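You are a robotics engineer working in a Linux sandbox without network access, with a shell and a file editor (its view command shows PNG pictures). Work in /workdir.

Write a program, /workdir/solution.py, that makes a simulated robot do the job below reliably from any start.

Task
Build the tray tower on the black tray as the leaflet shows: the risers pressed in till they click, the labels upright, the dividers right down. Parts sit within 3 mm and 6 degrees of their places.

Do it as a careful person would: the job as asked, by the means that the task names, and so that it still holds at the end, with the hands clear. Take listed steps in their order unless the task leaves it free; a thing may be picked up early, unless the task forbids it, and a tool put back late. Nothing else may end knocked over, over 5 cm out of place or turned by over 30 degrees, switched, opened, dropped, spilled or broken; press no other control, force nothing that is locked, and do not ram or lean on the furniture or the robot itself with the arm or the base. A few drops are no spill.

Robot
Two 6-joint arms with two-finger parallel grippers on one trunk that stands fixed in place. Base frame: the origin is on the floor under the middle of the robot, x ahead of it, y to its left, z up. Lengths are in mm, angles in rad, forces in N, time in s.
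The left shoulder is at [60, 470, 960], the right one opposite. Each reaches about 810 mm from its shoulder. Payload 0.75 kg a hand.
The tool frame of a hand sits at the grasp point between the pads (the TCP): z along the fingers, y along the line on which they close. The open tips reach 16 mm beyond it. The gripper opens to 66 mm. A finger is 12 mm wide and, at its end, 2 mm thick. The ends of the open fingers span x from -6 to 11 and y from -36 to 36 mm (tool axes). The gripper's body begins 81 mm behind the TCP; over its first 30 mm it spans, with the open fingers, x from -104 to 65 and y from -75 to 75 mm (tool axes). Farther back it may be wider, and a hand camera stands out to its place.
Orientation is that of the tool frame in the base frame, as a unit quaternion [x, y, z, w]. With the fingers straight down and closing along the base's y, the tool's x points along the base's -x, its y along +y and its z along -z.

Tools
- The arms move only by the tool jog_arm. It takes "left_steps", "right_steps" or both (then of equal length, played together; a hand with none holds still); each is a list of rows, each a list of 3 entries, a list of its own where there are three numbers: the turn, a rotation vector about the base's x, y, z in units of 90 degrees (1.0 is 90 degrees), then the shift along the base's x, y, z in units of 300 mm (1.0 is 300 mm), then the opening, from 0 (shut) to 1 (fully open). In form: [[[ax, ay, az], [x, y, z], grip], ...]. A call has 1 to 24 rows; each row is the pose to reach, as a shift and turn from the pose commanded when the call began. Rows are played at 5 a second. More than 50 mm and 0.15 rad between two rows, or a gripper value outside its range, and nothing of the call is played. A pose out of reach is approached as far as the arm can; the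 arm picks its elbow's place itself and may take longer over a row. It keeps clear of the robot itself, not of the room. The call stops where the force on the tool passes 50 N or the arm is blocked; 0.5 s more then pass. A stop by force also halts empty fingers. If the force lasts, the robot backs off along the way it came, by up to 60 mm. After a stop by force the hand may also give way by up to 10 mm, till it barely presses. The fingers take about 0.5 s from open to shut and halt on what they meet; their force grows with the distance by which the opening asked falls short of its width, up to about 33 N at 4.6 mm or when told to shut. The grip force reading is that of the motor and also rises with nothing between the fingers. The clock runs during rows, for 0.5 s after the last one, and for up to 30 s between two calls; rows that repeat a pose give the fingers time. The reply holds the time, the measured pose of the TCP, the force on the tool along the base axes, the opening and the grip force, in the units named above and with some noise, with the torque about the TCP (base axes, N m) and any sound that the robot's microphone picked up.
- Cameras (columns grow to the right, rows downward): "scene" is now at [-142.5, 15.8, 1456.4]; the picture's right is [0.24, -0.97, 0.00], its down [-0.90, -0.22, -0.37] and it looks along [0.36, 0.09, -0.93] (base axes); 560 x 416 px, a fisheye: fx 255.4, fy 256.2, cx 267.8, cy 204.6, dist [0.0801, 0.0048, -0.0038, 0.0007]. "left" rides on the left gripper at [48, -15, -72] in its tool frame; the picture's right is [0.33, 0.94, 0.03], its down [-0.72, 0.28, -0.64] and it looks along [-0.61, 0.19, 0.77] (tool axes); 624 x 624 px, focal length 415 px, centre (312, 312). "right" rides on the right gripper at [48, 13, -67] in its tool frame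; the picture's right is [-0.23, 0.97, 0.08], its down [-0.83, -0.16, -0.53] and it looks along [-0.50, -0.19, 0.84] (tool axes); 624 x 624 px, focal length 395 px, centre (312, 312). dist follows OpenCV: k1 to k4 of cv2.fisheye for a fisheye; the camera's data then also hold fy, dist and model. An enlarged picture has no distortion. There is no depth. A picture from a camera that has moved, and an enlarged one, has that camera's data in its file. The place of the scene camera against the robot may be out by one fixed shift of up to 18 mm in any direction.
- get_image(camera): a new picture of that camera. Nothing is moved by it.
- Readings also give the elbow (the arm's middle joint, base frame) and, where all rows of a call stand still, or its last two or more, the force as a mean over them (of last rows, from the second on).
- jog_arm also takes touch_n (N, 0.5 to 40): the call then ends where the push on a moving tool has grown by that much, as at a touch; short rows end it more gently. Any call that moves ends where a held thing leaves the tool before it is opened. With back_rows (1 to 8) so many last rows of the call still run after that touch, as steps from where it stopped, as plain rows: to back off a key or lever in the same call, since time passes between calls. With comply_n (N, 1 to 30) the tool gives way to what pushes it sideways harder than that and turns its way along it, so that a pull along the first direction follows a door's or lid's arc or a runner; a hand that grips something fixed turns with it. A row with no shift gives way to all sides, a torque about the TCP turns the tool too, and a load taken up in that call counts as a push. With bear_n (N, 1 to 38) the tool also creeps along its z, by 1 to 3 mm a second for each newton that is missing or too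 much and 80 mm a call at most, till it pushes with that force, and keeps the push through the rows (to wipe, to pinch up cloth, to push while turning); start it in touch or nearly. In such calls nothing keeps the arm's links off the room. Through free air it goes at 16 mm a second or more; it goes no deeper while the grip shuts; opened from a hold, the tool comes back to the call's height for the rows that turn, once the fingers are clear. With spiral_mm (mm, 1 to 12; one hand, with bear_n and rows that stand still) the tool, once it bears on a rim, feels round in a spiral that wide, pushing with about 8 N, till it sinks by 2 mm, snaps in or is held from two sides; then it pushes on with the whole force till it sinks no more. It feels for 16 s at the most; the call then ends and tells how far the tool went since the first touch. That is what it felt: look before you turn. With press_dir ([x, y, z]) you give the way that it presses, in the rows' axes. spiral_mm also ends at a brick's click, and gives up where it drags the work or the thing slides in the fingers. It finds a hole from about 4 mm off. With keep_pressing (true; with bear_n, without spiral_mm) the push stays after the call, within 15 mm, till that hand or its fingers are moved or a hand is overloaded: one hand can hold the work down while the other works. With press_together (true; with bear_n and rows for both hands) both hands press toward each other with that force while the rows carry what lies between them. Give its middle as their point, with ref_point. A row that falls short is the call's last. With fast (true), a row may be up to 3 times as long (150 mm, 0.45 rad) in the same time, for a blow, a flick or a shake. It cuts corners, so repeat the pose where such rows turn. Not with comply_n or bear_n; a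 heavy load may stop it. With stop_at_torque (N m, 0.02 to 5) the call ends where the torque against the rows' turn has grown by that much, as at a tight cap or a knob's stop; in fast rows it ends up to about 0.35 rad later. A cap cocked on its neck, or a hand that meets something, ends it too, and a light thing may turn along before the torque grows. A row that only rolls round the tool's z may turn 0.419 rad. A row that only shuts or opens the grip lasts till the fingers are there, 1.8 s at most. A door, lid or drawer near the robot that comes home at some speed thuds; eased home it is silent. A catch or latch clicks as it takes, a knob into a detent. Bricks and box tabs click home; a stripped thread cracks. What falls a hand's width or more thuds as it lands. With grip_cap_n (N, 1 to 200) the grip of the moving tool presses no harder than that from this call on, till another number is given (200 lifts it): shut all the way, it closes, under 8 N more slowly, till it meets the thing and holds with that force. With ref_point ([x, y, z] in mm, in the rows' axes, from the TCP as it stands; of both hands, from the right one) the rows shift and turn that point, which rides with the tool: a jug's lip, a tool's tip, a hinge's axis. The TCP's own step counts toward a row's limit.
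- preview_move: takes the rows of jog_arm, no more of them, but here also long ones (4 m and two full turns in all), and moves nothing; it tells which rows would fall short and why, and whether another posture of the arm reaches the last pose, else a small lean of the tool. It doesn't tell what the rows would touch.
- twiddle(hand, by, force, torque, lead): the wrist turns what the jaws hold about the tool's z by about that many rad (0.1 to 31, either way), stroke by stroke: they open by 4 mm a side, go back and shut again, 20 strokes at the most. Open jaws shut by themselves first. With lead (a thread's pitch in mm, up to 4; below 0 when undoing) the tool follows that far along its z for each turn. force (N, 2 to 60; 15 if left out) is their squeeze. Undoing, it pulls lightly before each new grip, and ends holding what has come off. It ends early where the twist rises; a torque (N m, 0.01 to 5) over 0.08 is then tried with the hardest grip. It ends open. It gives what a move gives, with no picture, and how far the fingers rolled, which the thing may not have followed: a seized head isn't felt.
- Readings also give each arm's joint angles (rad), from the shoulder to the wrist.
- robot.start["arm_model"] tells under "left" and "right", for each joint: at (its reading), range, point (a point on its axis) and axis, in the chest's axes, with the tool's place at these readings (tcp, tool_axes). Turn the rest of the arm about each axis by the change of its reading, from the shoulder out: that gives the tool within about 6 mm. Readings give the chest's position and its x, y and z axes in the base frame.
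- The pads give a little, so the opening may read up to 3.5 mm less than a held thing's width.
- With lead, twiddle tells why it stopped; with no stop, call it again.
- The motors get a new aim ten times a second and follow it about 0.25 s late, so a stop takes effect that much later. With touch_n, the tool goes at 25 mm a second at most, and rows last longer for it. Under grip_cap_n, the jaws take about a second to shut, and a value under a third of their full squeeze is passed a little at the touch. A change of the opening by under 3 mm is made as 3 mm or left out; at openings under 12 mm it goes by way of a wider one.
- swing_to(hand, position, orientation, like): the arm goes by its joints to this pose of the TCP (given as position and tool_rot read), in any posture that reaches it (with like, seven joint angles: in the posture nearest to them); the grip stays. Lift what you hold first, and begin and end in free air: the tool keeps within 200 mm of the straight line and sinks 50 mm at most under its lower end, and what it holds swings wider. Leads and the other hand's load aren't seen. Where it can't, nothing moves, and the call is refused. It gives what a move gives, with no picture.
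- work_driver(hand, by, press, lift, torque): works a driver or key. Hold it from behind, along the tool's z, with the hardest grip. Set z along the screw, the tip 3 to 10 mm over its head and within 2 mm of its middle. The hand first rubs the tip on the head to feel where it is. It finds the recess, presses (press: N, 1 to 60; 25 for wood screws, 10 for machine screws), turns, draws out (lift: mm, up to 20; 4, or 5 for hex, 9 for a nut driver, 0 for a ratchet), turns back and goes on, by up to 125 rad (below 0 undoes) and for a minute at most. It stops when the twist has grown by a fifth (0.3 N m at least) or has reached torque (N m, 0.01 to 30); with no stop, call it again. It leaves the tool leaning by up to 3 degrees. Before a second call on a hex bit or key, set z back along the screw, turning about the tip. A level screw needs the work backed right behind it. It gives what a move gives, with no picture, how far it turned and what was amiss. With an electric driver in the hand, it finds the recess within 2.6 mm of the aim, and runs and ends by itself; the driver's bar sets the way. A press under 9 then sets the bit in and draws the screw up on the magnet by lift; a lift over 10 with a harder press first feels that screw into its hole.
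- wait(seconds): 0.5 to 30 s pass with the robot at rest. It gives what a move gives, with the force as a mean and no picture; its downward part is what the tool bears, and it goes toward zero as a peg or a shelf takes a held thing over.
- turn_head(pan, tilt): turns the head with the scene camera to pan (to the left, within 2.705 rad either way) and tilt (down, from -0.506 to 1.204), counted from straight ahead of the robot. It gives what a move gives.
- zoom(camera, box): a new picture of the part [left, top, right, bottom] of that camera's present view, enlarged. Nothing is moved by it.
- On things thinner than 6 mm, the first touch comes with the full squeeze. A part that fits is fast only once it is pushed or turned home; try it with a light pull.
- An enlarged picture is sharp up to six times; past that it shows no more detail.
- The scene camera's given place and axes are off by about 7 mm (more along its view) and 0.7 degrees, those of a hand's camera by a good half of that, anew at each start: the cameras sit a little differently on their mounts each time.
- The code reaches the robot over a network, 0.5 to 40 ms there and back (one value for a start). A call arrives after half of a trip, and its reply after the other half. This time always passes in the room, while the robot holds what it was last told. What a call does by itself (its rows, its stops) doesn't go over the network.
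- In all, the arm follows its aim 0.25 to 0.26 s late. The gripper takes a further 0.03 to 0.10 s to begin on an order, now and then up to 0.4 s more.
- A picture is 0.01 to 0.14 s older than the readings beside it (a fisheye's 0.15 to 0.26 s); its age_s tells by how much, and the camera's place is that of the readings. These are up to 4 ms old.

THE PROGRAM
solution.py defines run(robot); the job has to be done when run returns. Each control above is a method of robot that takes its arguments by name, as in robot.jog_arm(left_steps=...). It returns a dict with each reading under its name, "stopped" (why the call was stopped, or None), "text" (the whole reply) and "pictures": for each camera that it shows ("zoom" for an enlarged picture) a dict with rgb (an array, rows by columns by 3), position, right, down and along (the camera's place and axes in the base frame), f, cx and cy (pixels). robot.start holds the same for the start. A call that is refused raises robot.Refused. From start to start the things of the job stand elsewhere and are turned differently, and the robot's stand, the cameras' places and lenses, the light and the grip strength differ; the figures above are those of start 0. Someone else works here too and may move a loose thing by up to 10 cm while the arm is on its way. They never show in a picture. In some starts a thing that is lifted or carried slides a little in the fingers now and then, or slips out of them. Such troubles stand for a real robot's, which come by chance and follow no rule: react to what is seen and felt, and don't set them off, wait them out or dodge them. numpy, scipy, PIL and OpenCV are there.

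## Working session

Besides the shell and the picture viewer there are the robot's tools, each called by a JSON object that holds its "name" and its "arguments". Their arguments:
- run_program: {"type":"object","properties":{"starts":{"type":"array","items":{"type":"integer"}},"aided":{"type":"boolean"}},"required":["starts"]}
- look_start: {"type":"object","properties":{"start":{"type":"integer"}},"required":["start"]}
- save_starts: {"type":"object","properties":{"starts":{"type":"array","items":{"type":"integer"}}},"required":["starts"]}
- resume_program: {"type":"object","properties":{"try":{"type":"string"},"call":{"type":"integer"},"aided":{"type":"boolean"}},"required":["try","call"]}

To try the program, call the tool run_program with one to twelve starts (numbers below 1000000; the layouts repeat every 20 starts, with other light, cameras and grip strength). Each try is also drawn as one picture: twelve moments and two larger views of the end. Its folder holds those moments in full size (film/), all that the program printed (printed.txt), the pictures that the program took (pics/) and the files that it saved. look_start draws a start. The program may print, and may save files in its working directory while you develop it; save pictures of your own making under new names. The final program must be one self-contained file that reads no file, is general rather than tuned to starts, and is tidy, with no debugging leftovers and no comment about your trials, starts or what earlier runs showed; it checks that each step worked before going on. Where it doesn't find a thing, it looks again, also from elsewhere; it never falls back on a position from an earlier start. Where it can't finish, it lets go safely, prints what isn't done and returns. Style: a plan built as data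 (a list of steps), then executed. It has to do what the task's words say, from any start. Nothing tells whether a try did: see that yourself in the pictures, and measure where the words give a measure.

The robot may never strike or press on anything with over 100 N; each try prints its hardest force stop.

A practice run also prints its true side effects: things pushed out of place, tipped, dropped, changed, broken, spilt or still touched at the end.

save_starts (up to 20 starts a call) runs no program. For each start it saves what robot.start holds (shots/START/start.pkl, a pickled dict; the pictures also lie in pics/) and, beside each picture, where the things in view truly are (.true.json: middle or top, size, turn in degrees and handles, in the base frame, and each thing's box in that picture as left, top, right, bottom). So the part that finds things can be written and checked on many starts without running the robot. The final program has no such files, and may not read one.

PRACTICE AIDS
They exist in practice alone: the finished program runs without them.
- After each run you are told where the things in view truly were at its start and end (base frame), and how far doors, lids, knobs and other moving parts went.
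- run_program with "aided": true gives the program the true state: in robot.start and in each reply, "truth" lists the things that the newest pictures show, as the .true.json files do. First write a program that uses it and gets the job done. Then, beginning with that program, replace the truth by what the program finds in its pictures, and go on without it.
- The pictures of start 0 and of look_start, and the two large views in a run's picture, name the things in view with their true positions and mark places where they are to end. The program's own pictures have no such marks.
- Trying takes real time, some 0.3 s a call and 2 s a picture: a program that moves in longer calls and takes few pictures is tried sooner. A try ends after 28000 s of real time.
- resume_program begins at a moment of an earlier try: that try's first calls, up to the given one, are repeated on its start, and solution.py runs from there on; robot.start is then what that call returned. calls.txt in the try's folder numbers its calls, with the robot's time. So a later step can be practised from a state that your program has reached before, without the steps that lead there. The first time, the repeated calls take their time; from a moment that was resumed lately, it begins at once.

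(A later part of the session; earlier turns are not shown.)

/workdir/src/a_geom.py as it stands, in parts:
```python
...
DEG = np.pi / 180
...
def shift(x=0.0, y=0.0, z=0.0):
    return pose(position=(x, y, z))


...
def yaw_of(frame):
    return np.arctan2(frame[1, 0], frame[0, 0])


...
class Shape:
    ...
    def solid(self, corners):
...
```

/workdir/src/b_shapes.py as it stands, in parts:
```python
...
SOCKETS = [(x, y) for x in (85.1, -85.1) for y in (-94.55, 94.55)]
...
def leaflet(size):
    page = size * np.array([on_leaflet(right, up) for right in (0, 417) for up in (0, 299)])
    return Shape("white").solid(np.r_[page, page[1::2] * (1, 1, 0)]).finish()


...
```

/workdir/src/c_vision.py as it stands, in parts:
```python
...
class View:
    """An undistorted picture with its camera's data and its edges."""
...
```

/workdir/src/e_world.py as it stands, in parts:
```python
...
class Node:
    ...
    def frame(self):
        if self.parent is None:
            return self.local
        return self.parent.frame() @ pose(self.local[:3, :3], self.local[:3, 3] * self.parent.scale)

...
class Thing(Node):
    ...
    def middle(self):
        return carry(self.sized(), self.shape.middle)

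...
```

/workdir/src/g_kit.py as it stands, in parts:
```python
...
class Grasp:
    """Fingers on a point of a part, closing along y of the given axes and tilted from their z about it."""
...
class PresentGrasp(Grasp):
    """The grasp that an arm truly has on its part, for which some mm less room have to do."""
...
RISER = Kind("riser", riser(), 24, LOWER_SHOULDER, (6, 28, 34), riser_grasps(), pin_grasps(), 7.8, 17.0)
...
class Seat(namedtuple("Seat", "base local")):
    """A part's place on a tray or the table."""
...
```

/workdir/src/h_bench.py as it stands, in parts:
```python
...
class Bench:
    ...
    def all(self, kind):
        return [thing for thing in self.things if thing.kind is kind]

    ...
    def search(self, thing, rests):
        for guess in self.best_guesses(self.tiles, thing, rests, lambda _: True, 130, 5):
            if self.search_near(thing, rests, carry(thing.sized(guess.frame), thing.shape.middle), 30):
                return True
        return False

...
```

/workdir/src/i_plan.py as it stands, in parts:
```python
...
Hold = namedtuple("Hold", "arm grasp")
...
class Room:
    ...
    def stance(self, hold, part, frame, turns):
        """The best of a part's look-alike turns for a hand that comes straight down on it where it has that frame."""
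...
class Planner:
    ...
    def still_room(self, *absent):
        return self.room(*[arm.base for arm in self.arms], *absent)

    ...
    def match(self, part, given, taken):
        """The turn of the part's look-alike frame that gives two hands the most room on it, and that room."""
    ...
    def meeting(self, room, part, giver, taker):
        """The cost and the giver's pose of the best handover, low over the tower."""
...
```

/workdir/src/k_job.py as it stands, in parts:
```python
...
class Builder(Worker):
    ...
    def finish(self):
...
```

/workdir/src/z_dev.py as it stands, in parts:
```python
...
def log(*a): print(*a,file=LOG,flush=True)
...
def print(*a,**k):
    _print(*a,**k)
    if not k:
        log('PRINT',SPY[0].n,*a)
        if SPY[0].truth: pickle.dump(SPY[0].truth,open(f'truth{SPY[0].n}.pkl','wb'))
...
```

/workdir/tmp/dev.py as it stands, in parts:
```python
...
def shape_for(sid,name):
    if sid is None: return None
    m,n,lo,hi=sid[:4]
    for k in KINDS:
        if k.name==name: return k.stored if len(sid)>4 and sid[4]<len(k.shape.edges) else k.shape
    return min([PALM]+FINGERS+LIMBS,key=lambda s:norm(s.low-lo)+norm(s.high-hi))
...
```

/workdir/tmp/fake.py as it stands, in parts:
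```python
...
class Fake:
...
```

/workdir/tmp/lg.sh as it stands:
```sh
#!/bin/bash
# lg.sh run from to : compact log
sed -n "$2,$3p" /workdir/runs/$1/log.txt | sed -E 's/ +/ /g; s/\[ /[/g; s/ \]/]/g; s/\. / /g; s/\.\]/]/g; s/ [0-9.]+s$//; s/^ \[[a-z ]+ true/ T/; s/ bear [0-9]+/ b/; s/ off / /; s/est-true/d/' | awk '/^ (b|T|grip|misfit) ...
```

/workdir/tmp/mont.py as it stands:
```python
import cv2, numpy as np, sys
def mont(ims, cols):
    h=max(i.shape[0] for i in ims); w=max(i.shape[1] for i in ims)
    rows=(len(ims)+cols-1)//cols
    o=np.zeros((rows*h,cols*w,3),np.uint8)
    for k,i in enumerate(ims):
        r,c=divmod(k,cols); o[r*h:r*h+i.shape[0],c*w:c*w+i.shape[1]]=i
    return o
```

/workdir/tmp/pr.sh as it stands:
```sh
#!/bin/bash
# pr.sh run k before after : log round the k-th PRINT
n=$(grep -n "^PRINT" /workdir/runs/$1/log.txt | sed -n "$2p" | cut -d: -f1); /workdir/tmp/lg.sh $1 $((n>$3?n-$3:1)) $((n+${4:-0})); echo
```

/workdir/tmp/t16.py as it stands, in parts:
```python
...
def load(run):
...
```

View /workdir/runs/017_start44/film.png

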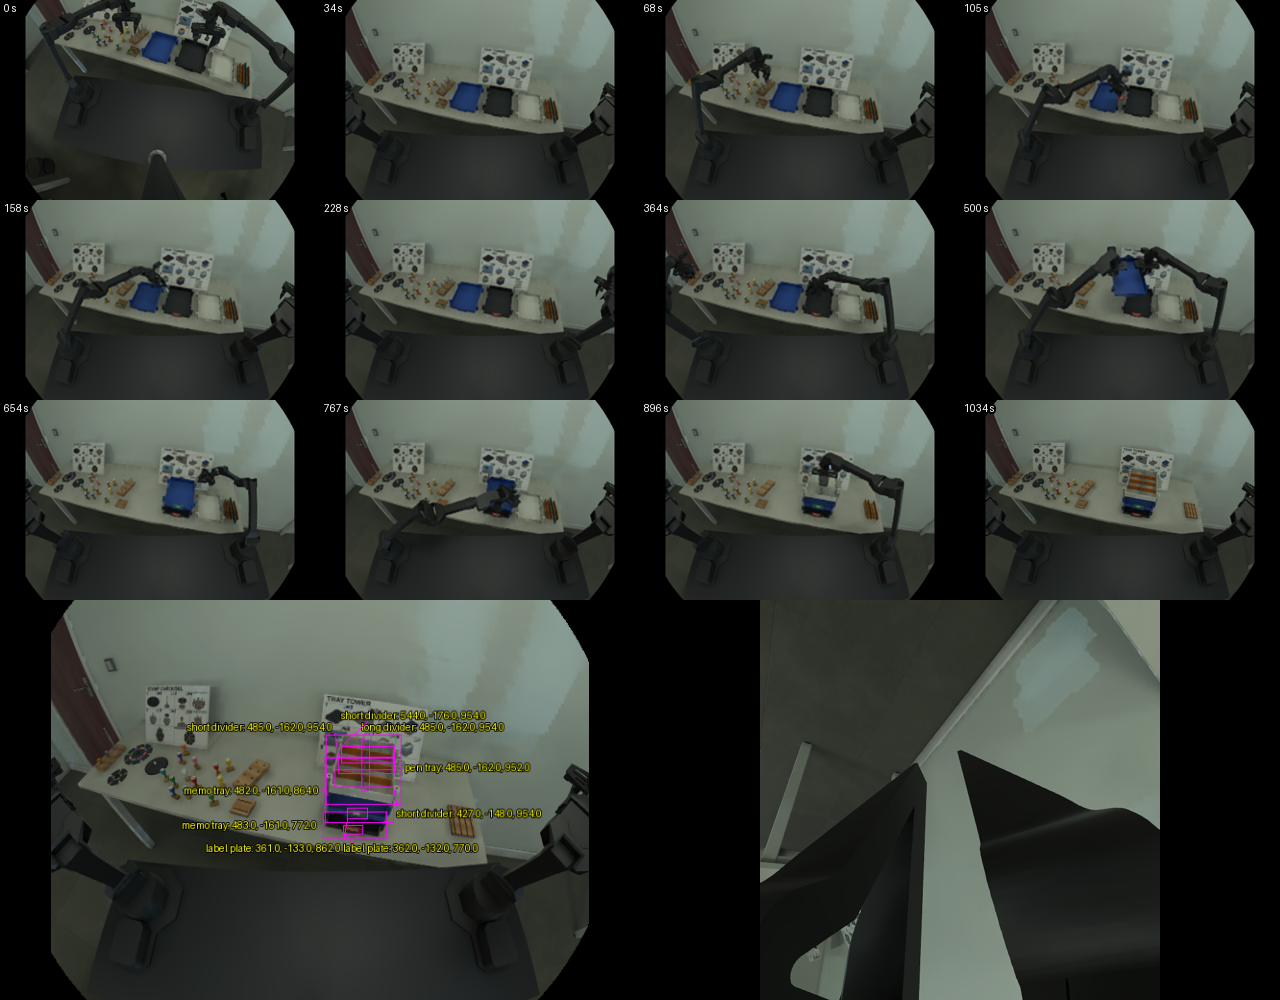

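```bash
cd /workdir && tmp/pr.sh 017_start48 1 16 0; echo ------; tmp/pr.sh 017_start59 1 3 22; echo -----; tmp/pr.sh 017_start44 1 45 45
```

```text
 b 5N [-1.8 3.4 0.8] F9.2 ; b 3N [0.7 -2.2 0.8] F6.7 ; b 5N [0.2 -1.8 0.7] F0.7 ; grip 16.0 w 15.9 0.0;
 L017 86 |x|=2.5 gre:541/0.88 bla:1810/0.83 T [379 -71 761] yaw -85.0 tilt 0 d [6.5 1.9 2] lean 1.6]; misfit [0.8 0.2 0.5] rise 0.6 lean 1.6;
= 86 127.7 r157 do riser[85.1 -94.55 22]
> 86 127.7 r166 pick riser l42f@[0 0 54]
 L018 90 |x|=0.9 ris:341/0.76 T [594 391 786] yaw 69.0 tilt 0 d [5.4 3.2 3.8] lean 1.9];
 L019 93 |x|=1.1 ris:329/0.77 T [594 391 786] yaw 69.0 tilt 0 d [5.4 3 3.9] lean 0.7]; grip 0 w 10.7 21.1;
 L020 99 |x|=0.7 ris:291/0.97 T [595 391 827] yaw 70.0 tilt 1 d [5 2.6 3.4] lean 1.4];
PRINT 99 no grasp takes the riser to its place
------
 T [445 -97 774] yaw 121.0 tilt 0 d [1 -4.6 2.3] lean 1.2]; misfit [0.5 0.7 0.8] rise 1.0 lean 1.2;
= 130 180.5 r215 do riser[85.1 -94.55 22]
PRINT 130 no grasp takes the riser to its place
> 130 180.5 r230 recover
 find blue tray True [533 172 778] lean 0
 find pen tray True [557 -283 774] lean 0
 find long divider True [689 -413 778] lean 0
 find short divider True [686 -460 778] lean 0
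 find short divider True [687 -436 778] lean 0
 find short divider True [684 -483 778] lean 0
 find green label True [366 320 779] lean 0
 find rack True [502 356 772] lean 0
 find riser True [443 370 803] lean 0
 find riser True [485 336 803] lean 0
 find riser True [482 373 803] lean 0
 find riser True [524 339 803] lean 0
 find riser True [521 376 803] lean 0
 find riser True [562 342 803] lean 0
 find riser True [559 379 803] lean 0
 find riser True [417 340 803] lean 0
> 142 203.8 r249 hunt
PRINT 142 no grasp takes the riser to its place
> 142 203.8 r261 recover
 find blue tray True [533 172 778] lean 0
 find pen tray True [556 -283 774] lean 0
-----
 grip 0 w 12.5 24.7;
 L050 298 |x|=1.1 ris:622/0.95 T [620 287 841] yaw -160.0 tilt 1 d [-1.7 -0 0.9] lean 0.8];
> 298 413.2 r479 put left
 L051 301 |x|=2.4 ris:611/0.91 bla:2869/0.79 T [420 -44 861] yaw 157.0 tilt 1 d [-1 -0.6 1.2] lean 0.9];
 L052 304 |x|=1.0 ris:574/0.87 bla:2681/0.74 T [422 -43 834] yaw 157.0 tilt 1 d [-1.5 -0.5 1.7] lean 0.4]; b 0N [0.1 0.3 6.8] F3.6 ; b 2N [0.3 0.4 4.4] F-1 ; b 2N [0.5 0.1 3] F4.2 ; b 3N [0.3 -0.2 1.6] F4.4 ; b 4N [0.1 0 0.8] F5.6 ;
 L053 314 |x|=1.0 ris:533/0.91 bla:2608/0.74 T [422 -44 826] yaw 157.0 tilt 1 d [-0.9 -0.5 2] lean 0.4]; misfit [0 0.2 12.2] rise 12.2 lean 0.4;
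> 314 427.5 r500 push_in left riser b 0N [-0.3 0.4 11.7] F-1.8 ; b 2N [-0.2 0.4 11.7] F4.2 ; b 5N [0.2 0.4 10.5] F7.4 ; b 4N [0.1 0.4 8.5] F7.7 ; b 5N [0.2 0.3 6.8] F10.1 ; b 6N [0 0.2 6] F12.1 ; b 7N [0.2 0.2 5.9] F12.3 ; b 10N [0.2 -0 5.9] F12.4 ; b 12N [0.2 -0 5.6] F15.6 ; b 15N [0.1 -0 4.9] F19.5 ; b 19N [0.1 -0 4.3] F22.8 ;
 ! 326 438.3 jog_arm None ['heard: snap'] b 22N [-0.2 0.3 0.1] F22.1 CLICK; grip 26.1 w 25.6 0.0;
 L054 331 |x|=2.3 ris:579/0.91 bla:2747/0.79 T [422 -44 815] yaw 157.0 tilt 0 d [-1.7 0.1 0.7] lean 0.4]; misfit [0.1 0.2 -0.2] rise -0.1 lean 0.4;
= 331 443.1 r523 do blue tray[0 0 86.4]
> 331 443.1 r523 pick blue tray l10@[2 87 13]
 L055 334 |x|=0.6 blu:3140/0.96 T [526 77 772] yaw -104.0 tilt 0 d [-1.6 -0.3 1.5] lean 0.0];
 L056 337 |x|=0.9 blu:3066/0.96 T [526 77 772] yaw -104.0 tilt 0 d [-1.6 -0.3 1.4] lean 0.0]; grip 0 w 3.0 24.9;
 L057 342 |x|=2.7 blu:2597/0.95 T [525 79 792] yaw -104.0 tilt 8 d [-1.3 -0.5 0.7] lean 8.0];
> 342 453.7 r536 hand_over blue tray l10@[2 87 13] r0@[2 -87 13]
 ! 343 456.2 jog_arm stopped in row 4 (left hand): the held thing left the tool; the commanded pose is now the measured one ['stopped in row 4 (left hand): the held thing left the tool; the commanded pose is now the measured one']
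PRINT 343 the blue tray has slipped out of the fingers
> 343 456.2 r538 recover grip 15.7 w 16.0 0.1;
 find blue tray True [527 81 773] lean 0
 find pen tray True [434 -397 769] lean 0
 find long divider True [395 -586 773] lean 0
 find short divider True [400 -561 773] lean 0
 find short divider True [405 -536 773] lean 0
 find short divider True [389 -611 773] lean 0
 find green label True [441 276 774] lean 0
 find rack True [625 260 766] lean 0
 find riser True [560 272 801] lean 0
 find riser True [579 308 801] lean 0
 find riser True [672 212 801] lean 0
 find riser True [654 268 801] lean 0
> 355 465.1 r552 hunt
> 355 465.1 r552 pick blue tray l10@[2 87 13]
 L058 359 |x|=0.5 blu:3153/0.97 T [529 82 772] yaw -105.0 tilt 0 d [-1.6 -0.8 1.5] lean 0.0];
 L059 362 |x|=0.8 blu:3086/0.96 T [529 82 772] yaw -105.0 tilt 0 d [-1.6 -0.8 1.4] lean 0.0]; grip 0 w 3.0 25.2;
 L060 368 |x|=3.3 blu:2544/0.97 T [527 82 791] yaw -105.0 tilt 8 d [-2.3 -0.5 0.7] lean 8.4];
> 368 484.2 r568 hand_over blue tray l9@[3 87 13] r0@[2 -87 13]
 ! 369 488.2 jog_arm None ['left hand out of reach, approached as far as the arm can: row 14 (row 14: the arm is stretched; short by 6.0 mm and 0.017 rad)']
 L061 373 |x|=1.7 blu:2370/0.94 T [483 -64 1010] yaw -81.0 tilt 18 d [-2.4 -0.8 1.3] lean 17.6];
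 L062 376 |x|=0.8 blu:2404/0.94 T [483 -64 1010] yaw -81.0 tilt 18 d [-1.8 -0.7 0.9] lean 17.6]; grip 0 w 3.0 25.3; grip 15.7 w 16.1 0.1;
 L063 384 |x|=3.8 blu:2079/0.85 T [484 -64 995] yaw -82.0 tilt 17 d [-2.5 -0.5 2.7] lean 17.8];
> 384 504.4 r590 put right
 L064 389 |x|=4.3 blu:2667/0.96 bla:396/0.98 T [483 -168 905] yaw -105.0 tilt 1 d [-1.9 -0.1 0.7] lean 1.5];
 L065 392 |x|=1.3 blu:2687/0.98 bla:425/0.91 T [480 -160 883] yaw -103.0 tilt 0 d [-2 -0 1.3] lean 0.2]; b 0N [-0.3 0.1 8.7] F-0.5 ; b 0N [0.4 0.1 4.6] F-0.2 ; b 0N [0.2 0.3 0.7] F0.6 ;
 L066 400 |x|=1.5 blu:2693/0.97 bla:466/0.91 T [484 -162 868] yaw -103.0 tilt 0 d [-2.8 -0.1 3.4] lean 0.4]; misfit [0.2 0.7 5.9] rise 7.0 lean 0.4;
 L067 404 |x|=1.3 blu:2671/0.98 bla:429/0.94
```

```bash
cd /workdir && cat tmp/dev.py; cat tmp/t12.py; cat tmp/fake.py; cat tmp/sub.py; grep -n "PRINT\|^=" runs/017_start59/log.txt | head; ls runs/017_start59/*.pkl | tail -12
```

```text
import sys,pickle,json,glob,time,os
sys.path.insert(0,'/workdir/tmp')
from mont import mont
for f in sorted(glob.glob('/workdir/src/[a-y]_*.py')): exec(compile(open(f).read(),f,'exec'))
np.set_printoptions(precision=2,suppress=True,linewidth=200)
def loadrec(d):
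    R=pickle.load(open(d+'/rec.pkl','rb'))
    for r in R: r['dir']=d
    return R
def viewof(r): return View(dict(r['cam'],rgb=cv2.imread(f"{r['dir']}/{r['name']}.png")[:,:,::-1].copy()))
def loadpic(f):
    c=json.load(open(f[:-4]+'.json')); c['rgb']=cv2.imread(f)[:,:,::-1].copy(); return c
def tpose(t): return shift(*t['centre'][:2],t['foot_top_z'][0])@turn(Z,(t['yaw']+90)*DEG)
def draw(s,x=None,k=1.5,gam=0.7,text='',crop=None):
    im=np.uint8(255*(s.view.rgb[:,:,::-1]/255.)**gam)
    im=cv2.resize(im,None,fx=k,fy=k,interpolation=cv2.INTER_CUBIC)
    if x is not None: s.select(x); s.linearise(x); s.found=np.ones(len(s.rows),bool)
    for p,f,o in zip(s.pixels,s.found,s.outline):
        cv2.circle(im,tuple(np.int32(((p+.5)*k-.5)*16)),14,((0,255,0) if o else (0,255,255)) if f else (0,0,255),-1,cv2.LINE_AA,4)
    if crop and len(s.pixels):
        c=np.int32(np.clip((s.pixels.min(0)+s.pixels.max(0))/2*k,crop/2,s.view.size*k-crop/2)); im=im[c[1]-crop//2:c[1]+crop//2,c[0]-crop//2:c[0]+crop//2].copy()
    cv2.putText(im,text,(4,16),0,0.55,(255,0,255),2)
    return im
def SID(s): return None if s is None else (s.material,len(s.solids),tuple(s.low.round(0)),tuple(s.high.round(0)))
_SH={}
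KINDS=list({k.name:k for k in KIT}.values())
def shape_for(sid,name):
    if sid is None: return None
    m,n,lo,hi=sid[:4]
    for k in KINDS:
        if k.name==name: return k.stored if len(sid)>4 and sid[4]<len(k.shape.edges) else k.shape
    return min([PALM]+FINGERS+LIMBS,key=lambda s:norm(s.low-lo)+norm(s.high-hi))
def loadlook(f):
    D=pickle.load(open(f,'rb')); w=World(); w.scale=D['scale']; w.covariance=np.float64(D['cov'])
    N=w.nodes=[object.__new__(globals()[s['cls']]) for s in D['nodes']]
    st=pickle.load(open('/workdir/shots/1/start.pkl','rb')); sides=['left','right']
    for n,s in zip(N,D['nodes']):
        vars(n).update(s); n.world=w; n.parent=None if s['parent'] is None else N[s['parent']]; n.shape=shape_for(s['sid'],s['name'])
        if 'KINDS' in globals(): n.kind=next((k for k in KINDS if s['name'].startswith(k.name)),None)
        if s['cls']=='Joints': n.chain=Chain(st['arm_model'][sides.pop(0)],np.array([0,0,960.]))
    shots=[]
    for s in D['shots']:
        T=s['stated']; shots.append((View(dict(rgb=cv2.imdecode(s['png'],1),f=s['f'],cx=s['centre'][0]+.5,cy=s['centre'][1]+.5,right=T[:3,0],down=T[:3,1],along=T[:3,2],position=T[:3,3])),N[s['cam']]))
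    w.truth=D['truth']
    return w,shots,[N[i] for i in D['things']]
def wire(view,cam,bodies,k=1.,gam=.6):
    im=cv2.resize(np.uint8(255*(view.rgb[:,:,::-1]/255.)**gam),None,fx=k,fy=k,interpolation=cv2.INTER_CUBIC)
    for b in bodies:
        F=inv(cam.frame())@b.sized()
        for c,_ in b.shape.solids:
            p=carry(F,c)
            if p[:,2].min()>5: cv2.polylines(im,[np.int32(cv2.convexHull(np.float32((view.project(p)+.5)*k-.5))*8)],True,(0,255,0) if b.shape.material=='robot' else (255,0,255),1,cv2.LINE_AA,3)
    return im
from fake import *
def setup(n):
    f=f'/workdir/data/bench{n}.pkl'; r=Fake(n); w=World(); A=[Arm(r,w,s) for s in('left','right')]; b=Bench(r,w)
    if not os.path.exists(f):
        for a in A: a.base.local=shift(z=-3000)
        b.survey(); b.read_leaflet(); pickle.dump((w.scale,b.table.local,[t.local if t.parent else None for t in b.things],b.leaflet.local,b.leaflet.shape.low[1]/-417,[c for c,_ in b.clutter.shape.solids],b.labels[0].name),open(f,'wb'))
        return setup(n)
    w.scale,b.table.local,L,b.leaflet.local,sz,C,l=pickle.load(open(f,'rb')); b.leaflet.shape=leaflet(sz); s=Shape('')
    for c in C: s.solid(c)
    b.clutter.shape=s.finish(); b.labels=(GREEN_LABEL,RED_LABEL)[::1 if 'green' in l else -1]
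    for t,l in zip(b.things,L):
        if l is not None: t.put(b.table,l,flat(1,1))
    return w,A,b
def gs(h):
    R=h.grasp.rotation; return f"{h.arm.name[0]}{np.arctan2(R[0,2],-R[2,2])/DEG:.0f}{'f' if R[1,1]<0 else ''}@{h.grasp.point[2] if h.grasp.width>10 else h.grasp.point[0]+h.grasp.point[1]:.0f}"
if __name__=="__main__":
  if os.environ.get("NOH"): Planner.HANDOVER=np.inf
  for n in map(int,sys.argv[1:]):
    w,A,b=setup(n); P=Planner(b,A); out=[]; t0=time.time()
    for st in tower_plan(b.labels):
        base=b.all(st.base)[0]; place=base.frame()@pose(st.local[:3,:3],st.local[:3,3]*w.scale)
        c=sorted([t for t in b.all(st.kind) if t.parent and not t.fitted],key=lambda t:norm(t.middle()-[60,470*np.sign(t.middle()[1]),0]))
        if not c: continue
        t1=time.time(); cost,legs=P.route(c[0],place); out.append(f"{st.kind.name[:3]} {cost:.1f} "+'>'.join(gs(h) for h,_ in legs[:-1])+(f'({time.time()-t1:.0f}s)' if time.time()-t1>3 else ''))
        c[0].put(base,st.local,doubt()); c[0].fitted=True
    print(n,f'{time.time()-t0:.0f}s',' | '.join(out),flush=True)
from dev import *
class Fake:
    class Refused(Exception): pass
    def __init__(s,n):
        s.start=pickle.load(open(f'/workdir/shots/{n}/start.pkl','rb')); d=f'/workdir/data/ov{n}'
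        s.scene=loadpic(d+'/pics/004_scene.png'); s.Z=sorted([loadpic(f) for f in glob.glob(d+'/pics/*_zoom.png')],key=lambda z:z['f']); s.truth=json.load(open(d+'/truth.json')); s.n=0
    def turn_head(s,**k): return dict(text="",stopped=None)
    def get_image(s,camera): return dict(pictures=dict(scene=s.scene))
    def zoom(s,camera,box):
        s.n+=1; L=s.scene; K=np.array([[L['f'],0,L['cx']],[0,L['fy'],L['cy']],[0,0,1.]]); D=np.array(L['dist']); l,t,r,b=box
        P=cv2.fisheye.undistortPoints(np.float64([[[l,t],[r,t],[l,b],[r,b],[(l+r)/2,t],[(l+r)/2,b],[l,(t+b)/2],[r,(t+b)/2]]]),K,D)[0]
        f=560/np.ptp(P,axis=0).max(); c=280-f*(P.min(0)+P.max(0))/2
        K2=K.copy(); K2[:2,2]-=.5
        im=cv2.fisheye.undistortImage(L['rgb'],K2,D,Knew=np.array([[f,0,c[0]-.5],[0,f,c[1]-.5],[0,0,1]]),new_size=(560,560))
        for z in s.Z:
            k=f/z['f']; M=np.array([[k,0,c[0]-.5-k*(z['cx']-.5)],[0,k,c[1]-.5-k*(z['cy']-.5)]]); src=cv2.GaussianBlur(z['rgb'],(0,0),.35/k) if k<.7 else z['rgb']
            m=cv2.warpAffine(np.ones(src.shape[:2],np.float32),M,(560,560))>.99; im[m]=cv2.warpAffine(src,M,(560,560),flags=cv2.INTER_CUBIC,borderMode=cv2.BORDER_REPLICATE)[m]
        return dict(pictures=dict(zoom=dict(L,rgb=im,f=f,cx=c[0],cy=c[1])))
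def sub(f,a,b):
    f='/workdir/'+f; s=open(f).read(); assert a in s,(f,a); open(f,'w').write(s.replace(a,b,1))
def between(f,a,b,new):
    f='/workdir/'+f; s=open(f).read(); i=s.index(a); j=s.index(b,i) if b else len(s); open(f,'w').write(s[:i]+new+s[j:])
36:= 46 83.2 r113 do black tray[549.3 -46.8   0. ]
68:= 86 130.6 r158 do red label[-120.5    0.     3. ]
103:= 130 180.5 r215 do riser[ 85.1  -94.55  22.  ]
104:PRINT 130 no grasp takes the riser to its place
123:PRINT 142 no grasp takes the riser to its place
142:PRINT 152 no grasp takes the riser to its place
161:PRINT 162 no grasp takes the riser to its place
180:PRINT 172 no grasp takes the riser to its place
199:PRINT 182 no grasp takes the riser to its place
218:PRINT 192 no grasp takes the riser to its place
runs/017_start59/L021_red_label.pkl
runs/017_start59/L022_red_label.pkl
runs/017_start59/L023_red_label.pkl
runs/017_start59/L024_red_label.pkl
runs/017_start59/moves.pkl
runs/017_start59/truth130.pkl
runs/017_start59/truth142.pkl
runs/017_start59/truth152.pkl
runs/017_start59/truth162.pkl
runs/017_start59/truth172.pkl
runs/017_start59/truth182.pkl
runs/017_start59/truth192.pkl
```

```bash
cd /workdir && cat > tmp/bld.py <<'EOF'
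from fake import *
def gs(h):
    R=h.grasp.rotation; return f"{h.arm.name[0]}{np.arctan2(R[0,2],-R[2,2])/DEG:.0f}{'f' if R[1,1]<0 else ''}@{h.grasp.point.round()}"
def builder_from(f):
    """a Builder in the state of an L-dump"""
    D=pickle.load(open(f,'rb')); B=Builder(Fake(1)); w=B.world; N=w.nodes; w.scale=D['scale']; w.covariance=np.float64(D['cov'])
    for n,s in zip(N,D['nodes']):
        s=dict(s); sid=s.pop('sid'); s.pop('cls'); sol=s.pop('solids',None); vars(n).update(s)
        for k in('parent','last_support'):
            if s.get(k) is not None: setattr(n,k,N[s[k]])
        if isinstance(n,Thing): n.shape=shape_for(sid,n.name)
        if n is B.bench.leaflet and sid: n.shape=leaflet(sid[2][1]/-417)
        if n is B.bench.clutter and sol:
            n.shape=Shape('')
            for c in sol: n.shape.solid(c)
            n.shape.finish()
    for a in B.arms:
        for t in B.bench.things:
            if t.parent is a.hand: a.held=t; a.grasp=t.kind.grasps[0]; a.opening=0
    shots=[]
    for s in D['shots']:
        T=s['stated']; shots.append((View(dict(rgb=cv2.imdecode(s['png'],1),f=s['f'],cx=s['centre'][0]+.5,cy=s['centre'][1]+.5,right=T[:3,0],down=T[:3,1],along=T[:3,2],position=T[:3,3])),N[s['cam']]))
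    B.truth=D['truth']; B.shots=shots; B.seen=[N[i] for i in D['things']]
    return B
def L(run,k): return builder_from(glob.glob(f'/workdir/runs/{run}/L{k:03d}*.pkl')[0])
EOF
cat > tmp/t30.py <<'EOF'
from bld import *
B=L('017_start48',20); a=B.arms[0]; p=a.held; P=B.planner
seat=Seat(B.bench.tower,shift(85.1,-94.55,22)); print(seat.frame()[:3,3],B.bench.leaflet.local[:3,3],yaw_of(B.bench.leaflet.local)/DEG)
g=PresentGrasp(a); print(gs(Hold(a,g)),g.rotation)
room=P.still_room(p)
print('direct',room.stance(Hold(a,g),p,seat.frame(),RISER.turns).cost)
for arm in B.arms:
    print([(gs(Hold(arm,h)),round(c,1)) for h in RISER.grasps if np.isfinite(c:=room.stance(Hold(arm,h),p,seat.frame(),RISER.turns).cost)])
print([(gs(Hold(B.arms[1],h)),round(P.match(p,g,h)[1],1),round(P.meeting(room,p,Hold(a,g),Hold(B.arms[1],h)).cost,1)) for h in RISER.grasps if P.match(p,g,h)[1]>-3])
g=[h for h in RISER.grasps if gs(Hold(a,h)).startswith('l42f') and h.point[2]==54][0]
print([(gs(Hold(B.arms[1],h)),round(P.match(p,g,h)[1],1),round(P.meeting(room,p,Hold(a,g),Hold(B.arms[1],h)).cost,1)) for h in RISER.grasps if P.match(p,g,h)[1]>-3])
B=L('017_start59',24); P=B.planner; p=B.bench.all(RISER)[0]
print(B.bench.leaflet.local[:3,3],yaw_of(B.bench.leaflet.local)/DEG, B.bench.tower.frame()[:3,3],yaw_of(B.bench.tower.frame())/DEG)
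for x,y in SOCKETS:
  seat=Seat(B.bench.tower,shift(x,y,22)); room=P.still_room(p); print(seat.frame()[:3,3])
  for arm in B.arms:
    print([(gs(Hold(arm,h)),round(c,1)) for h in RISER.grasps if np.isfinite(c:=room.stance(Hold(arm,h),p,seat.frame(),RISER.turns).cost)])
EOF
cd tmp && export OMP_NUM_THREADS=1 OPENBLAS_NUM_THREADS=1 && python t30.py 2>&1 | sed 's/np.float64//g; s/\[ 0\.  0\. //g'
```

```text
[ 582.58 -137.35  767.5 ] [667.96 156.3  747.03] -0.2982380430249743
l13f@[ 0.  1. 53.] [[ 0.19  0.97  0.17]
 [ 0.72 -0.26  0.65]
 [ 0.67 -0.01 -0.74]]
direct inf
[]
[('r14@54.]', (0.3)), ('r14f@54.]', (0.5)), ('r21@54.]', (0.0)), ('r21f@54.]', (0.1)), ('r28@54.]', (0.0)), ('r28f@54.]', (0.1)), ('r35@54.]', (0.0)), ('r35f@54.]', (0.1)), ('r42@54.]', (0.1)), ('r42f@54.]', (0.1)), ('r49@54.]', (0.2)), ('r49f@54.]', (0.2)), ('r56@54.]', (0.2)), ('r56f@54.]', (0.2)), ('r63@54.]', (0.3)), ('r63f@54.]', (0.2)), ('r70@54.]', (0.4)), ('r7f@31.]', (1.9)), ('r14@31.]', (0.3)), ('r14f@31.]', (0.4)), ('r21@31.]', (0.0)), ('r21f@31.]', (0.1)), ('r28@31.]', (0.0)), ('r28f@31.]', (0.1)), ('r35@31.]', (0.1)), ('r35f@31.]', (0.1)), ('r42@31.]', (0.1)), ('r42f@31.]', (0.1)), ('r49@31.]', (0.2)), ('r49f@31.]', (0.2)), ('r56@31.]', (0.3)), ('r56f@31.]', (0.2)), ('r63@31.]', (0.4)), ('r70@31.]', (0.4))]
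[('r63f@31.]', (-2.2), inf), ('r70@31.]', (-2.5), inf), ('r70f@31.]', (0.4), inf)]
[('r35f@31.]', (-1.6), inf), ('r42f@31.]', (-0.3), inf), ('r49@31.]', (-0.4), inf), ('r49f@31.]', (-0.0), inf), ('r56@31.]', (-0.2), inf), ('r56f@31.]', (2.2), inf), ('r63@31.]', (2.1), inf), ('r63f@31.]', (4.0), inf), ('r70@31.]', (4.1), (1.0)), ('r70f@31.]', (4.9), (0.9))]
[678.62 225.11 758.69] 11.796454146852215 [548.84 -46.07 759.14] 30.898736724498384
[666.8  -82.42 780.31]
[]
[('r42@54.]', (0.6)), ('r42f@54.]', (0.9)), ('r49@54.]', (0.3)), ('r49f@54.]', (0.4)), ('r56@54.]', (0.4)), ('r56f@54.]', (0.6)), ('r63@54.]', (0.4)), ('r63f@54.]', (0.5)), ('r70@54.]', (0.5)), ('r42@31.]', (0.6)), ('r42f@31.]', (0.8)), ('r49@31.]', (0.4)), ('r56@31.]', (0.7)), ('r63@31.]', (0.6))]
[572.59  75.   780.67]
[('l14f@54.]', (2.1)), ('l21@54.]', (0.3)), ('l21f@54.]', (0.4)), ('l28@54.]', (0.0)), ('l28f@54.]', (0.1)), ('l35@54.]', (0.0)), ('l35f@54.]', (0.1)), ('l42@54.]', (0.1)), ('l42f@54.]', (0.1)), ('l49@54.]', (0.1)), ('l49f@54.]', (0.2)), ('l56@54.]', (0.2)), ('l56f@54.]', (0.2)), ('l63@54.]', (0.3)), ('l63f@54.]', (0.2)), ('l70@54.]', (0.3)), ('l14f@31.]', (1.7)), ('l21@31.]', (0.2)), ('l21f@31.]', (0.3)), ('l28@31.]', (0.0)), ('l28f@31.]', (0.1)), ('l35@31.]', (0.0)), ('l35f@31.]', (0.1)), ('l42@31.]', (0.1)), ('l42f@31.]', (0.1)), ('l49@31.]', (0.2)), ('l49f@31.]', (0.2)), ('l56@31.]', (0.3)), ('l56f@31.]', (0.3)), ('l63@31.]', (0.3)), ('l70@31.]', (0.4))]
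[('r56@54.]', (0.9)), ('r56f@54.]', (0.9)), ('r63@54.]', (0.9)), ('r63f@54.]', (1.0)), ('r70@54.]', (1.1)), ('r63@31.]', (1.1))]
[ 525.12 -167.21  780.3 ]
[]
[('r0@54.]', (0.1)), ('r0f@54.]', (0.1)), ('r7@54.]', (0.0)), ('r7f@54.]', (0.1)), ('r14@54.]', (0.0)), ('r14f@54.]', (0.1)), ('r21@54.]', (0.0)), ('r21f@54.]', (0.1)), ('r28@54.]', (0.0)), ('r28f@54.]', (0.1)), ('r35@54.]', (0.1)), ('r35f@54.]', (0.1)), ('r42@54.]', (0.1)), ('r42f@54.]', (0.1)), ('r49@54.]', (0.2)), ('r49f@54.]', (0.1)), ('r56@54.]', (0.2)), ('r56f@54.]', (0.1)), ('r63@54.]', (0.2)), ('r63f@54.]', (0.2)), ('r70@54.]', (0.3)), ('r70f@54.]', (0.6)), ('r0@31.]', (0.1)), ('r0f@31.]', (0.1)), ('r7@31.]', (0.0)), ('r7f@31.]', (0.1)), ('r14@31.]', (0.0)), ('r14f@31.]', (0.1)), ('r21@31.]', (0.0)), ('r21f@31.]', (0.1)), ('r28@31.]', (0.0)), ('r28f@31.]', (0.1)), ('r35@31.]', (0.1)), ('r35f@31.]', (0.1)), ('r42@31.]', (0.1)), ('r42f@31.]', (0.1)), ('r49@31.]', (0.2)), ('r49f@31.]', (0.1)), ('r56@31.]', (0.2)), ('r56f@31.]', (0.2)), ('r63@31.]', (0.3)), ('r70@31.]', (0.3))]
[430.91  -9.79 780.66]
[('l7@54.]', (0.7)), ('l7f@54.]', (0.7)), ('l14@54.]', (0.0)), ('l14f@54.]', (0.2)), ('l21@54.]', (0.0)), ('l21f@54.]', (0.1)), ('l28@54.]', (0.0)), ('l28f@54.]', (0.1)), ('l35@54.]', (0.1)), ('l35f@54.]', (0.1)), ('l42@54.]', (0.1)), ('l42f@54.]', (0.1)), ('l49@54.]', (0.2)), ('l49f@54.]', (0.1)), ('l56@54.]', (0.2)), ('l56f@54.]', (0.2)), ('l63@54.]', (0.2)), ('l63f@54.]', (0.3)), ('l70@54.]', (0.4)), ('l70f@54.]', (0.6)), ('l7@31.]', (0.5)), ('l7f@31.]', (0.6)), ('l14@31.]', (0.0)), ('l14f@31.]', (0.2)), ('l21@31.]', (0.0)), ('l21f@31.]', (0.1)), ('l28@31.]', (0.0)), ('l28f@31.]', (0.1)), ('l35@31.]', (0.1)), ('l35f@31.]', (0.1)), ('l42@31.]', (0.2)), ('l42f@31.]', (0.1)), ('l49@31.]', (0.2)), ('l49f@31.]', (0.2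)), ('l56@31.]', (0.3)), ('l56f@31.]', (0.2)), ('l63@31.]', (0.3)), ('l70@31.]', (0.4))]
[('r7@54.]', (0.3)), ('r7f@54.]', (0.4)), ('r14@54.]', (0.0)), ('r14f@54.]', (0.1)), ('r21@54.]', (0.0)), ('r21f@54.]', (0.1)), ('r28@54.]', (0.0)), ('r28f@54.]', (0.1)), ('r35@54.]', (0.1)), ('r35f@54.]', (0.1)), ('r42@54.]', (0.1)), ('r42f@54.]', (0.1)), ('r49@54.]', (0.2)), ('r49f@54.]', (0.1)), ('r56@54.]', (0.2)), ('r56f@54.]', (0.2)), ('r63@54.]', (0.2)), ('r63f@54.]', (0.2)), ('r70@54.]', (0.3)), ('r70f@54.]', (0.5)), ('r0@31.]', (1.5)), ('r0f@31.]', (1.5)), ('r7@31.]', (0.2)), ('r7f@31.]', (0.3)), ('r14@31.]', (0.0)), ('r14f@31.]', (0.1)), ('r21@31.]', (0.0)), ('r21f@31.]', (0.1)), ('r28@31.]', (0.0)), ('r28f@31.]', (0.1)), ('r35@31.]', (0.1)), ('r35f@31.]', (0.1)), ('r42@31.]', (0.2)), ('r42f@31.]', (0.1)), ('r49@31.]', (0.2)), ('r49f@31.]', (0.1)), ('r56@31.]', (0.2)), ('r56f@31.]', (0.2)), ('r63@31.]', (0.3)), ('r70@31.]', (0.3))]
```

```bash
cd /workdir && cat >> tmp/bld.py <<'EOF'
def feas(B,p,frame,room):
    out={}
    for arm in B.arms:
        for h in p.kind.grasps:
            if np.isfinite(room.stance(Hold(arm,h),p,frame,p.kind.turns).cost):
                R=h.rotation; out.setdefault(f"{arm.name[0]}{'f' if R[1,1]<0 else ''}@{h.point[2] if p.kind is RISER else h.point[0]+h.point[1]:.0f}",[]).append(round(np.arctan2(R[0,2],-R[2,2])/DEG))
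    return ' '.join(f'{k}:{min(v)}-{max(v)}({len(v)})' for k,v in out.items())
EOF
cat > tmp/t30.py <<'EOF'
from bld import *
B=L('017_start59',24); P=B.planner
for p in B.bench.all(RISER): print(p.middle().round(),feas(B,p,p.frame(),P.still_room()))
for z1,z2 in((54,31),(57,28)):
  print(z1,z2,'rows: upper tilt; cols lower tilt 35..105; min of both ways, flips ff')
  for t1 in range(0,71,14):
    print(t1,[round(min(P.match(p,a:=Grasp((0,0,z1),t1,1,13.1),b:=Grasp((0,0,z2),t2,1,13.1))[1],P.match(p,b,a)[1])) for t2 in range(35,106,7)])
EOF
cd tmp && export OMP_NUM_THREADS=1 OPENBLAS_NUM_THREADS=1 && python t30.py 2>&1; cd ..; for r in 40 44 47 50 53 62; do echo $r $(grep -h "hand_over" runs/017_start$r/log.txt | sed -E 's/^> [0-9]+ [0-9.]+ r[0-9]+ hand_over //; s/\[ *0\. +0\. //g; s/\.\]//g; s/ +/ /g' | tr '\n' ';'); done
```

```text
[443. 370. 803.] l@54:0-70(11) lf@54:0-63(10) l@31:0-63(10) lf@31:0-49(8)
[485. 336. 803.] l@54:0-63(10) lf@54:0-63(10) l@31:0-56(9) lf@31:0-49(8)
[482. 373. 803.] l@54:0-70(11) lf@54:0-63(10) l@31:0-63(10) lf@31:0-49(6)
[524. 339. 803.] l@54:0-63(10) lf@54:0-63(10) l@31:0-49(8) lf@31:0-49(7)
[521. 376. 803.] l@54:0-70(11) lf@54:0-63(10) l@31:0-63(9) lf@31:0-49(5)
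[562. 342. 803.] l@54:0-56(9) lf@54:0-63(10) l@31:0-49(8) lf@31:0-49(8)
[559. 379. 803.] l@54:0-70(11) lf@54:0-63(10) l@31:0-63(10) lf@31:0-49(8)
[417. 340. 803.] l@54:0-70(11) lf@54:0-63(10) l@31:0-63(10) lf@31:0-49(8)
54 31 rows: upper tilt; cols lower tilt 35..105; min of both ways, flips ff
0 [-18, -16, -13, -16, -8, 1, 5, 6, 8, 9, 10]
14 [-16, -18, -8, -1, 3, 5, 6, 8, 9, 9, 8]
28 [-13, -4, 0, 2, 4, 6, 7, 8, 8, 7, 7]
42 [-2, -1, 0, 3, 5, 5, 6, 7, 7, 7, 7]
56 [-2, -1, 1, 2, 4, 4, 6, 6, 7, 7, 8]
70 [-2, -1, 0, 2, 3, 5, 6, 6, 7, 8, 8]
57 28 rows: upper tilt; cols lower tilt 35..105; min of both ways, flips ff
0 [-16, -17, -17, -14, -5, 5, 9, 11, 12, 12, 12]
14 [-16, -15, -7, 3, 7, 9, 11, 12, 12, 12, 12]
28 [-10, -1, 3, 5, 8, 11, 12, 12, 12, 12, 11]
42 [0, 1, 4, 7, 9, 10, 10, 11, 12, 12, 11]
56 [0, 2, 4, 6, 8, 9, 9, 10, 12, 12, 12]
70 [0, 1, 3, 5, 7, 8, 10, 11, 12, 12, 12]
40 pen tray r0@[ 1. -84. 15 l0f@[ 0. 84. 13;long divider r30@[-13. -0. 26 l-50@[14. 0. 23;short divider r30@[-16. -0. 25 l-50@[16. 0. 23;short divider r30@[-15. 0. 23 l-50@[16. 0. 23;short divider r31@[-14. 0. 22 l-50@[16. 0. 23;
44 riser l26@54 r70@31;riser l36@54 r56f@31;riser l34@[-1. 0. 53 r56f@31;blue tray l10@[ 2. 87. 13 r0@[ 2. -87. 13;blue tray l9@[ 3. 87. 13 r0@[ 2. -87. 13;riser l7@[-1. 0. 54 r70f@31;
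47 green label l40@[-19. -0. 22 r-30@[18. 0. 23;riser l20@[ 1. -1. 55 r56f@31;riser l20@[-1. 0. 53 r56f@31;riser l21@[ 0. -0. 54 r56f@31;red label l20f@[-18. 0. 23 r50f@[-18. 0. 23;riser l21@[ 3. -2. 56 r56f@31;riser l27@[-3. 0. 48 r70f@31;riser r-70@[-1. 0. 31 l21@54;riser l21@[-0. 0. 53 r70@31;riser l34@[-0. -0. 52 r63f@31;pen tray l-10f@[ -2. -84. 15 r0f@[ 0. 84. 13;
50 blue tray r0f@[ 2. -86. 13 l0@[ 2. 87. 13;short divider r20@[-17. 0. 21 l-50@[36. 0. 23;short divider r20@[-17. 0. 21 l-50@[36. 0. 23;
53 riser l21@[ 3. -1. 56 r56f@31;
62
```

```bash
cd /workdir && tmp/pr.sh 017_start47 1 6 26 | grep -v "find r\|find s"; echo ------; tmp/pr.sh 017_start50 1 40 30 | grep -v "find r\|find s"
```

```text
 T [472 -58 812] yaw 44.0 tilt 1 d [-1.7 -2.7 0.8] lean 0.7]; misfit [0.1 0.2 1.2] rise 1.3 lean 0.7;
= 345 481.7 r567 do blue tray[0 0 86.4]
> 345 481.7 r567 pick blue tray r0f@[2 -87 13]
 L058 350 |x|=1.0 blu:2502/0.03 FAILED T [416 -353 772] yaw 79.0 tilt 0 d [48 -35.8 0.2] lean 0.0];
PRINT 350 the blue tray is not where it was thought to be
> 350 496.4 r576 recover
 find blue tray True [412 -355 772] lean 0
 find pen tray True [543 104 768] lean 0
 find long divider True [543 -545 772] lean 0
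> 362 503.0 r591 hunt
> 362 503.0 r591 pick blue tray r30f@[2 87 13]
 L059 365 |x|=0.8 blu:3123/0.90 T [416 -353 772] yaw 79.0 tilt 0 d [-3.6 -2.2 0.2] lean 0.0];
 L060 368 |x|=0.7 blu:2853/0.92 T [416 -353 772] yaw 79.0 tilt 0 d [-3.6 -2.2 0.2] lean 0.0]; grip 0 w 2.5 32.9;
 L061 375 |x|=1.0 blu:2379/0.96 T [416 -353 810] yaw 79.0 tilt 3 d [-3.6 -2.2 1.2] lean 2.5];
> 375 521.4 r604 put right
 L062 379 |x|=2.2 blu:1169/0.90 bla:464/0.88 T [532 -169 876] yaw -101.0 tilt 4 d [-2.5 -2.7 0.8] lean 3.7];
 L063 382 |x|=1.3 blu:1243/0.91 bla:383/0.92
------
 b 2N [-0.3 0.1 -0.5] F1.3 ;
 L099 553 |x|=1.9 pen:6646/0.85 blu:456/0.87 T [455 85 942] yaw 102.0 tilt 0 d [-4.8 4.8 -0.1] lean 0.3]; misfit [-0.2 0.3 4.4] rise 5.2 lean 0.3;
> 553 579.4 r861 push_in left pen tray b 0N [-0.5 0.5 2.1] F-3.1 ; b 0N [-0.5 -0.2 -0.3] F-0.8 ; b 1N [0.6 -0.4 -0.5] F11.3 ; b 4N [0.6 -0.5 -0.5] F9.6 ; b 6N [0.6 -0.4 -0.6] F8.6 ; b 8N [0.4 -0.3 -0.6] F15.1 ; grip 20.85 w 20.3 0.1;
 L100 564 |x|=2.1 pen:6931/0.87 blu:594/0.96 T [455 85 937] yaw 102.0 tilt 0 d [-5.5 3.8 0.7] lean 0.1]; misfit [-0.8 -0.1 0.1] rise 0.5 lean 0.1;
= 564 588.4 r890 do long divider[0 0 3]
> 564 588.4 r893 pick long divider r50@[-40 0 23]
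 L101 570 |x|=1.2 lon:940/0.91 T [575 -283 768] yaw 14.0 tilt 0 d [0.1 5.3 -1.1] lean 0.5];
 L102 573 |x|=1.3 lon:698/0.86 T [575 -283 768] yaw 14.0 tilt 0 d [-0.5 5.7 -0] lean 0.7]; grip 0 w 2.0 24.3;
 L103 581 |x|=1.4 lon:1062/0.92 T [574 -286 811] yaw 15.0 tilt 1 d [-0.6 6.7 0.3] lean 1.5];
> 581 615.8 r913 put right
 L104 585 |x|=1.7 lon:596/0.92 pen:3831/0.82 WIDE T [453 90 973] yaw 12.0 tilt 5 d [-1.1 5.5 0.7] lean 4.4];
 L105 588 |x|=2.2 lon:616/0.93 pen:4644/0.82 T [454 83 971] yaw 12.0 tilt 1 d [-1.3 5.3 1.4] lean 1.3]; b 0N [0.4 -0.2 12.2] F1.7 ; b 0N [0.7 1.5 11.7] F6.8 ; b 2N [1.5 0.8 10.6] F3.9 ; b 2N [1.6 0.7 9.5] F7.6 ; b 3N [1.9 0.2 6.1] F8.2 ; b 2N [1.4 -1.5 4.9] F6.1 ; b 4N [1.9 -3.4 2.4] F6.3 ; b 4N [1.6 -2.4 1.6] F6.5 ; b 4N [1.6 -2.3 1.7] F10.2 ;
 L106 603 |x|=3.1 lon:588/0.12 pen:4960/0.77 FAILED T [451 80 953] yaw 10.0 tilt 7 d [0.3 6.4 7.3] lean 2.0];
PRINT 603 the long divider is not where it was thought to be
> 603 637.8 r983 recover
> 610 639.9 r997 hunt
> 610 639.9 r997 put right
 L107 613 |x|=1.0 lon:633/0.68 pen:4002/0.80 WIDE T [448 84 974] yaw 12.0 tilt 10 d [-1.7 4.4 0.2] lean 9.5];
 L108 616 |x|=1.1 lon:615/0.94 pen:4970/0.79 WIDE T [450 84 976] yaw 12.0 tilt 2 d [-3.9 4.1 0.7] lean 1.8]; b 0N [-1.5 -0.9 7.4] F0 ; b 0N [1.5 0.4 6.7] F0.2 ; b 2N [0.9 0.3 5] F-0.3 ; b 2N [1 -0.9 0.9] F3 ;
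 L109 625 |x|=1.6 lon:613/0.90 pen:5097/0.80 T [455 84 958] yaw 12.0 tilt 2 d [-3.9 4.3 1.1] lean 1.8]; misfit [1.6 -0.3 19.2] rise 22.6 lean 1.8;
> 625 651.2 r1026 push_in right long divider b 0N [1.5 -0.7 12.7] F1 ; b 0N [1.2 -0.4 13.8] F0.4 ; b 2N [1.1 -1 12.9] F1.3 ; b 5N [1.1 -1.2 7.7] F1.5 ; b 3N [0.8 -1.2 3] F4.2 ; b 2N [0.8 -0.9 0.9] F2.1 ; b 3N [0.8 -0.7 0.3] F4.5 ; b 6N [0.7 -0.8 0.4] F5.6 ; b 6N [0.7 -0.7 0.3] F6.6 ; grip 16.0 w 16.0 0.0;
 L110 639 |x|=1.6 lon:713/0.88 pen:5750/0.78
```

```bash
cd /workdir && cat > tmp/st.py <<'EOF'
"""compact per-step stats: P pick H handover U put (u retry) h press_home, click force, ! trouble, W wide"""
import sys,re,glob
for d in sorted(glob.glob(f'/workdir/runs/{sys.argv[1]}*')):
    out=[]; cur=None; prev=''; input_=False
    for l in open(d+'/log.txt'):
        if l.startswith('='): out.append(re.search(r'do (\w+)',l)[1][:3]+':')
        elif not out: continue
        elif l.startswith('>'):
            w=l.split()[4]; out[-1]+={'pick':'','hand_over':'H','put':'','press_home':'h','lay_down':'L'}.get(w,''); input_=w=='put'; k=0
        elif 'misfit' in l:
            rise=float(l.split('rise')[1].split()[0])
            if input_:
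                k+=1; out[-1]+='u'*(k>1)
            else: out[-1]+=f'({rise})'
        elif 'CLICK' in l: out[-1]+='c'+re.search(r'(\d+)N',l)[1]
        elif l.startswith('PRINT') and 'built' not in l: out[-1]+='!'
    print(d.split('start')[1],' '.join(out).replace('ris:','r'))
EOF
python tmp/st.py 017
```

```text
40 bla:(0.0)(0.2) gre:(0.8) rc9(-0.1) rc20(0.5) rc10(0.1) rc9(0.1) blu:(0.4) red:(0.7) rc28(0.0) rc17(0.2) rc10(0.4) rc8(-0.1) pen:H(0.6) lon:H(0.0) sho:H(0.5) sho:H(0.6) sho:H(0.6)
44 red:(0.5) rHc15(0.1) rHc19(-0.0) rHc12(-0.1) rc22(-0.1) blu:H!Hu(0.1) gre:(0.7) rHc13(0.0) rc25(0.1) rc17(-0.2) rc26(0.2) pen:(0.2) lon:(0.4) sho:(0.8) sho:(0.5) sho:(0.5)
47 gre:H(0.7) rHc11(-0.4) rHc10(0.0) rHc8(0.3) rc11(1.3) blu:!(1.1)h(1.5)h(1.5) red:H(0.7) rHc7(0.1) rHHHc14(0.2) rHc14(-0.6) rc9(-0.3) pen:H(0.2) lon:(-0.4) sho:(0.5) sho:(0.3) sho:(0.8)
48 gre:(0.6) r!!!!!!!L!
50 red:(0.4) rc7(1.0) rc7(-0.1) rc11(0.3) rc2(0.0) blu:H(1.3)h(1.3) gre:(-0.9) rc10(-0.2) rc4(-0.2) rc8(0.2) rc10(-0.3) pen:(0.5) lon:!(0.6) sho:H(0.6) sho:H(0.7) sho:(0.6)
53 gre:(0.8) rHc14(0.1) rc13(-0.1) rc12(-0.3) r(3.5)hc10(1.1) blu:(1.7)h(0.6) red:(0.8) rc18(-0.1) rc14(0.1) rc12(0.3) rc12(0.4) pen:(0.6) lon:(-0.0) sho:(0.8) sho:(0.4) sho:(0.3)
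59 bla:(0.0)(-0.0) red:(1.0) r!!!!!!!!
62 gre:(0.4) rc16(0.1) rc9(-0.1) rc21(-0.3) rc5(0.3) blu:(0.1) red:(1.0)h(0.8) rc14(-0.2) rc9(0.0) rc11(-0.2) rc27(0.1) pen:(0.1) lon:(0.5) sho:(0.6) sho:(0.8) sho:(0.3)
```

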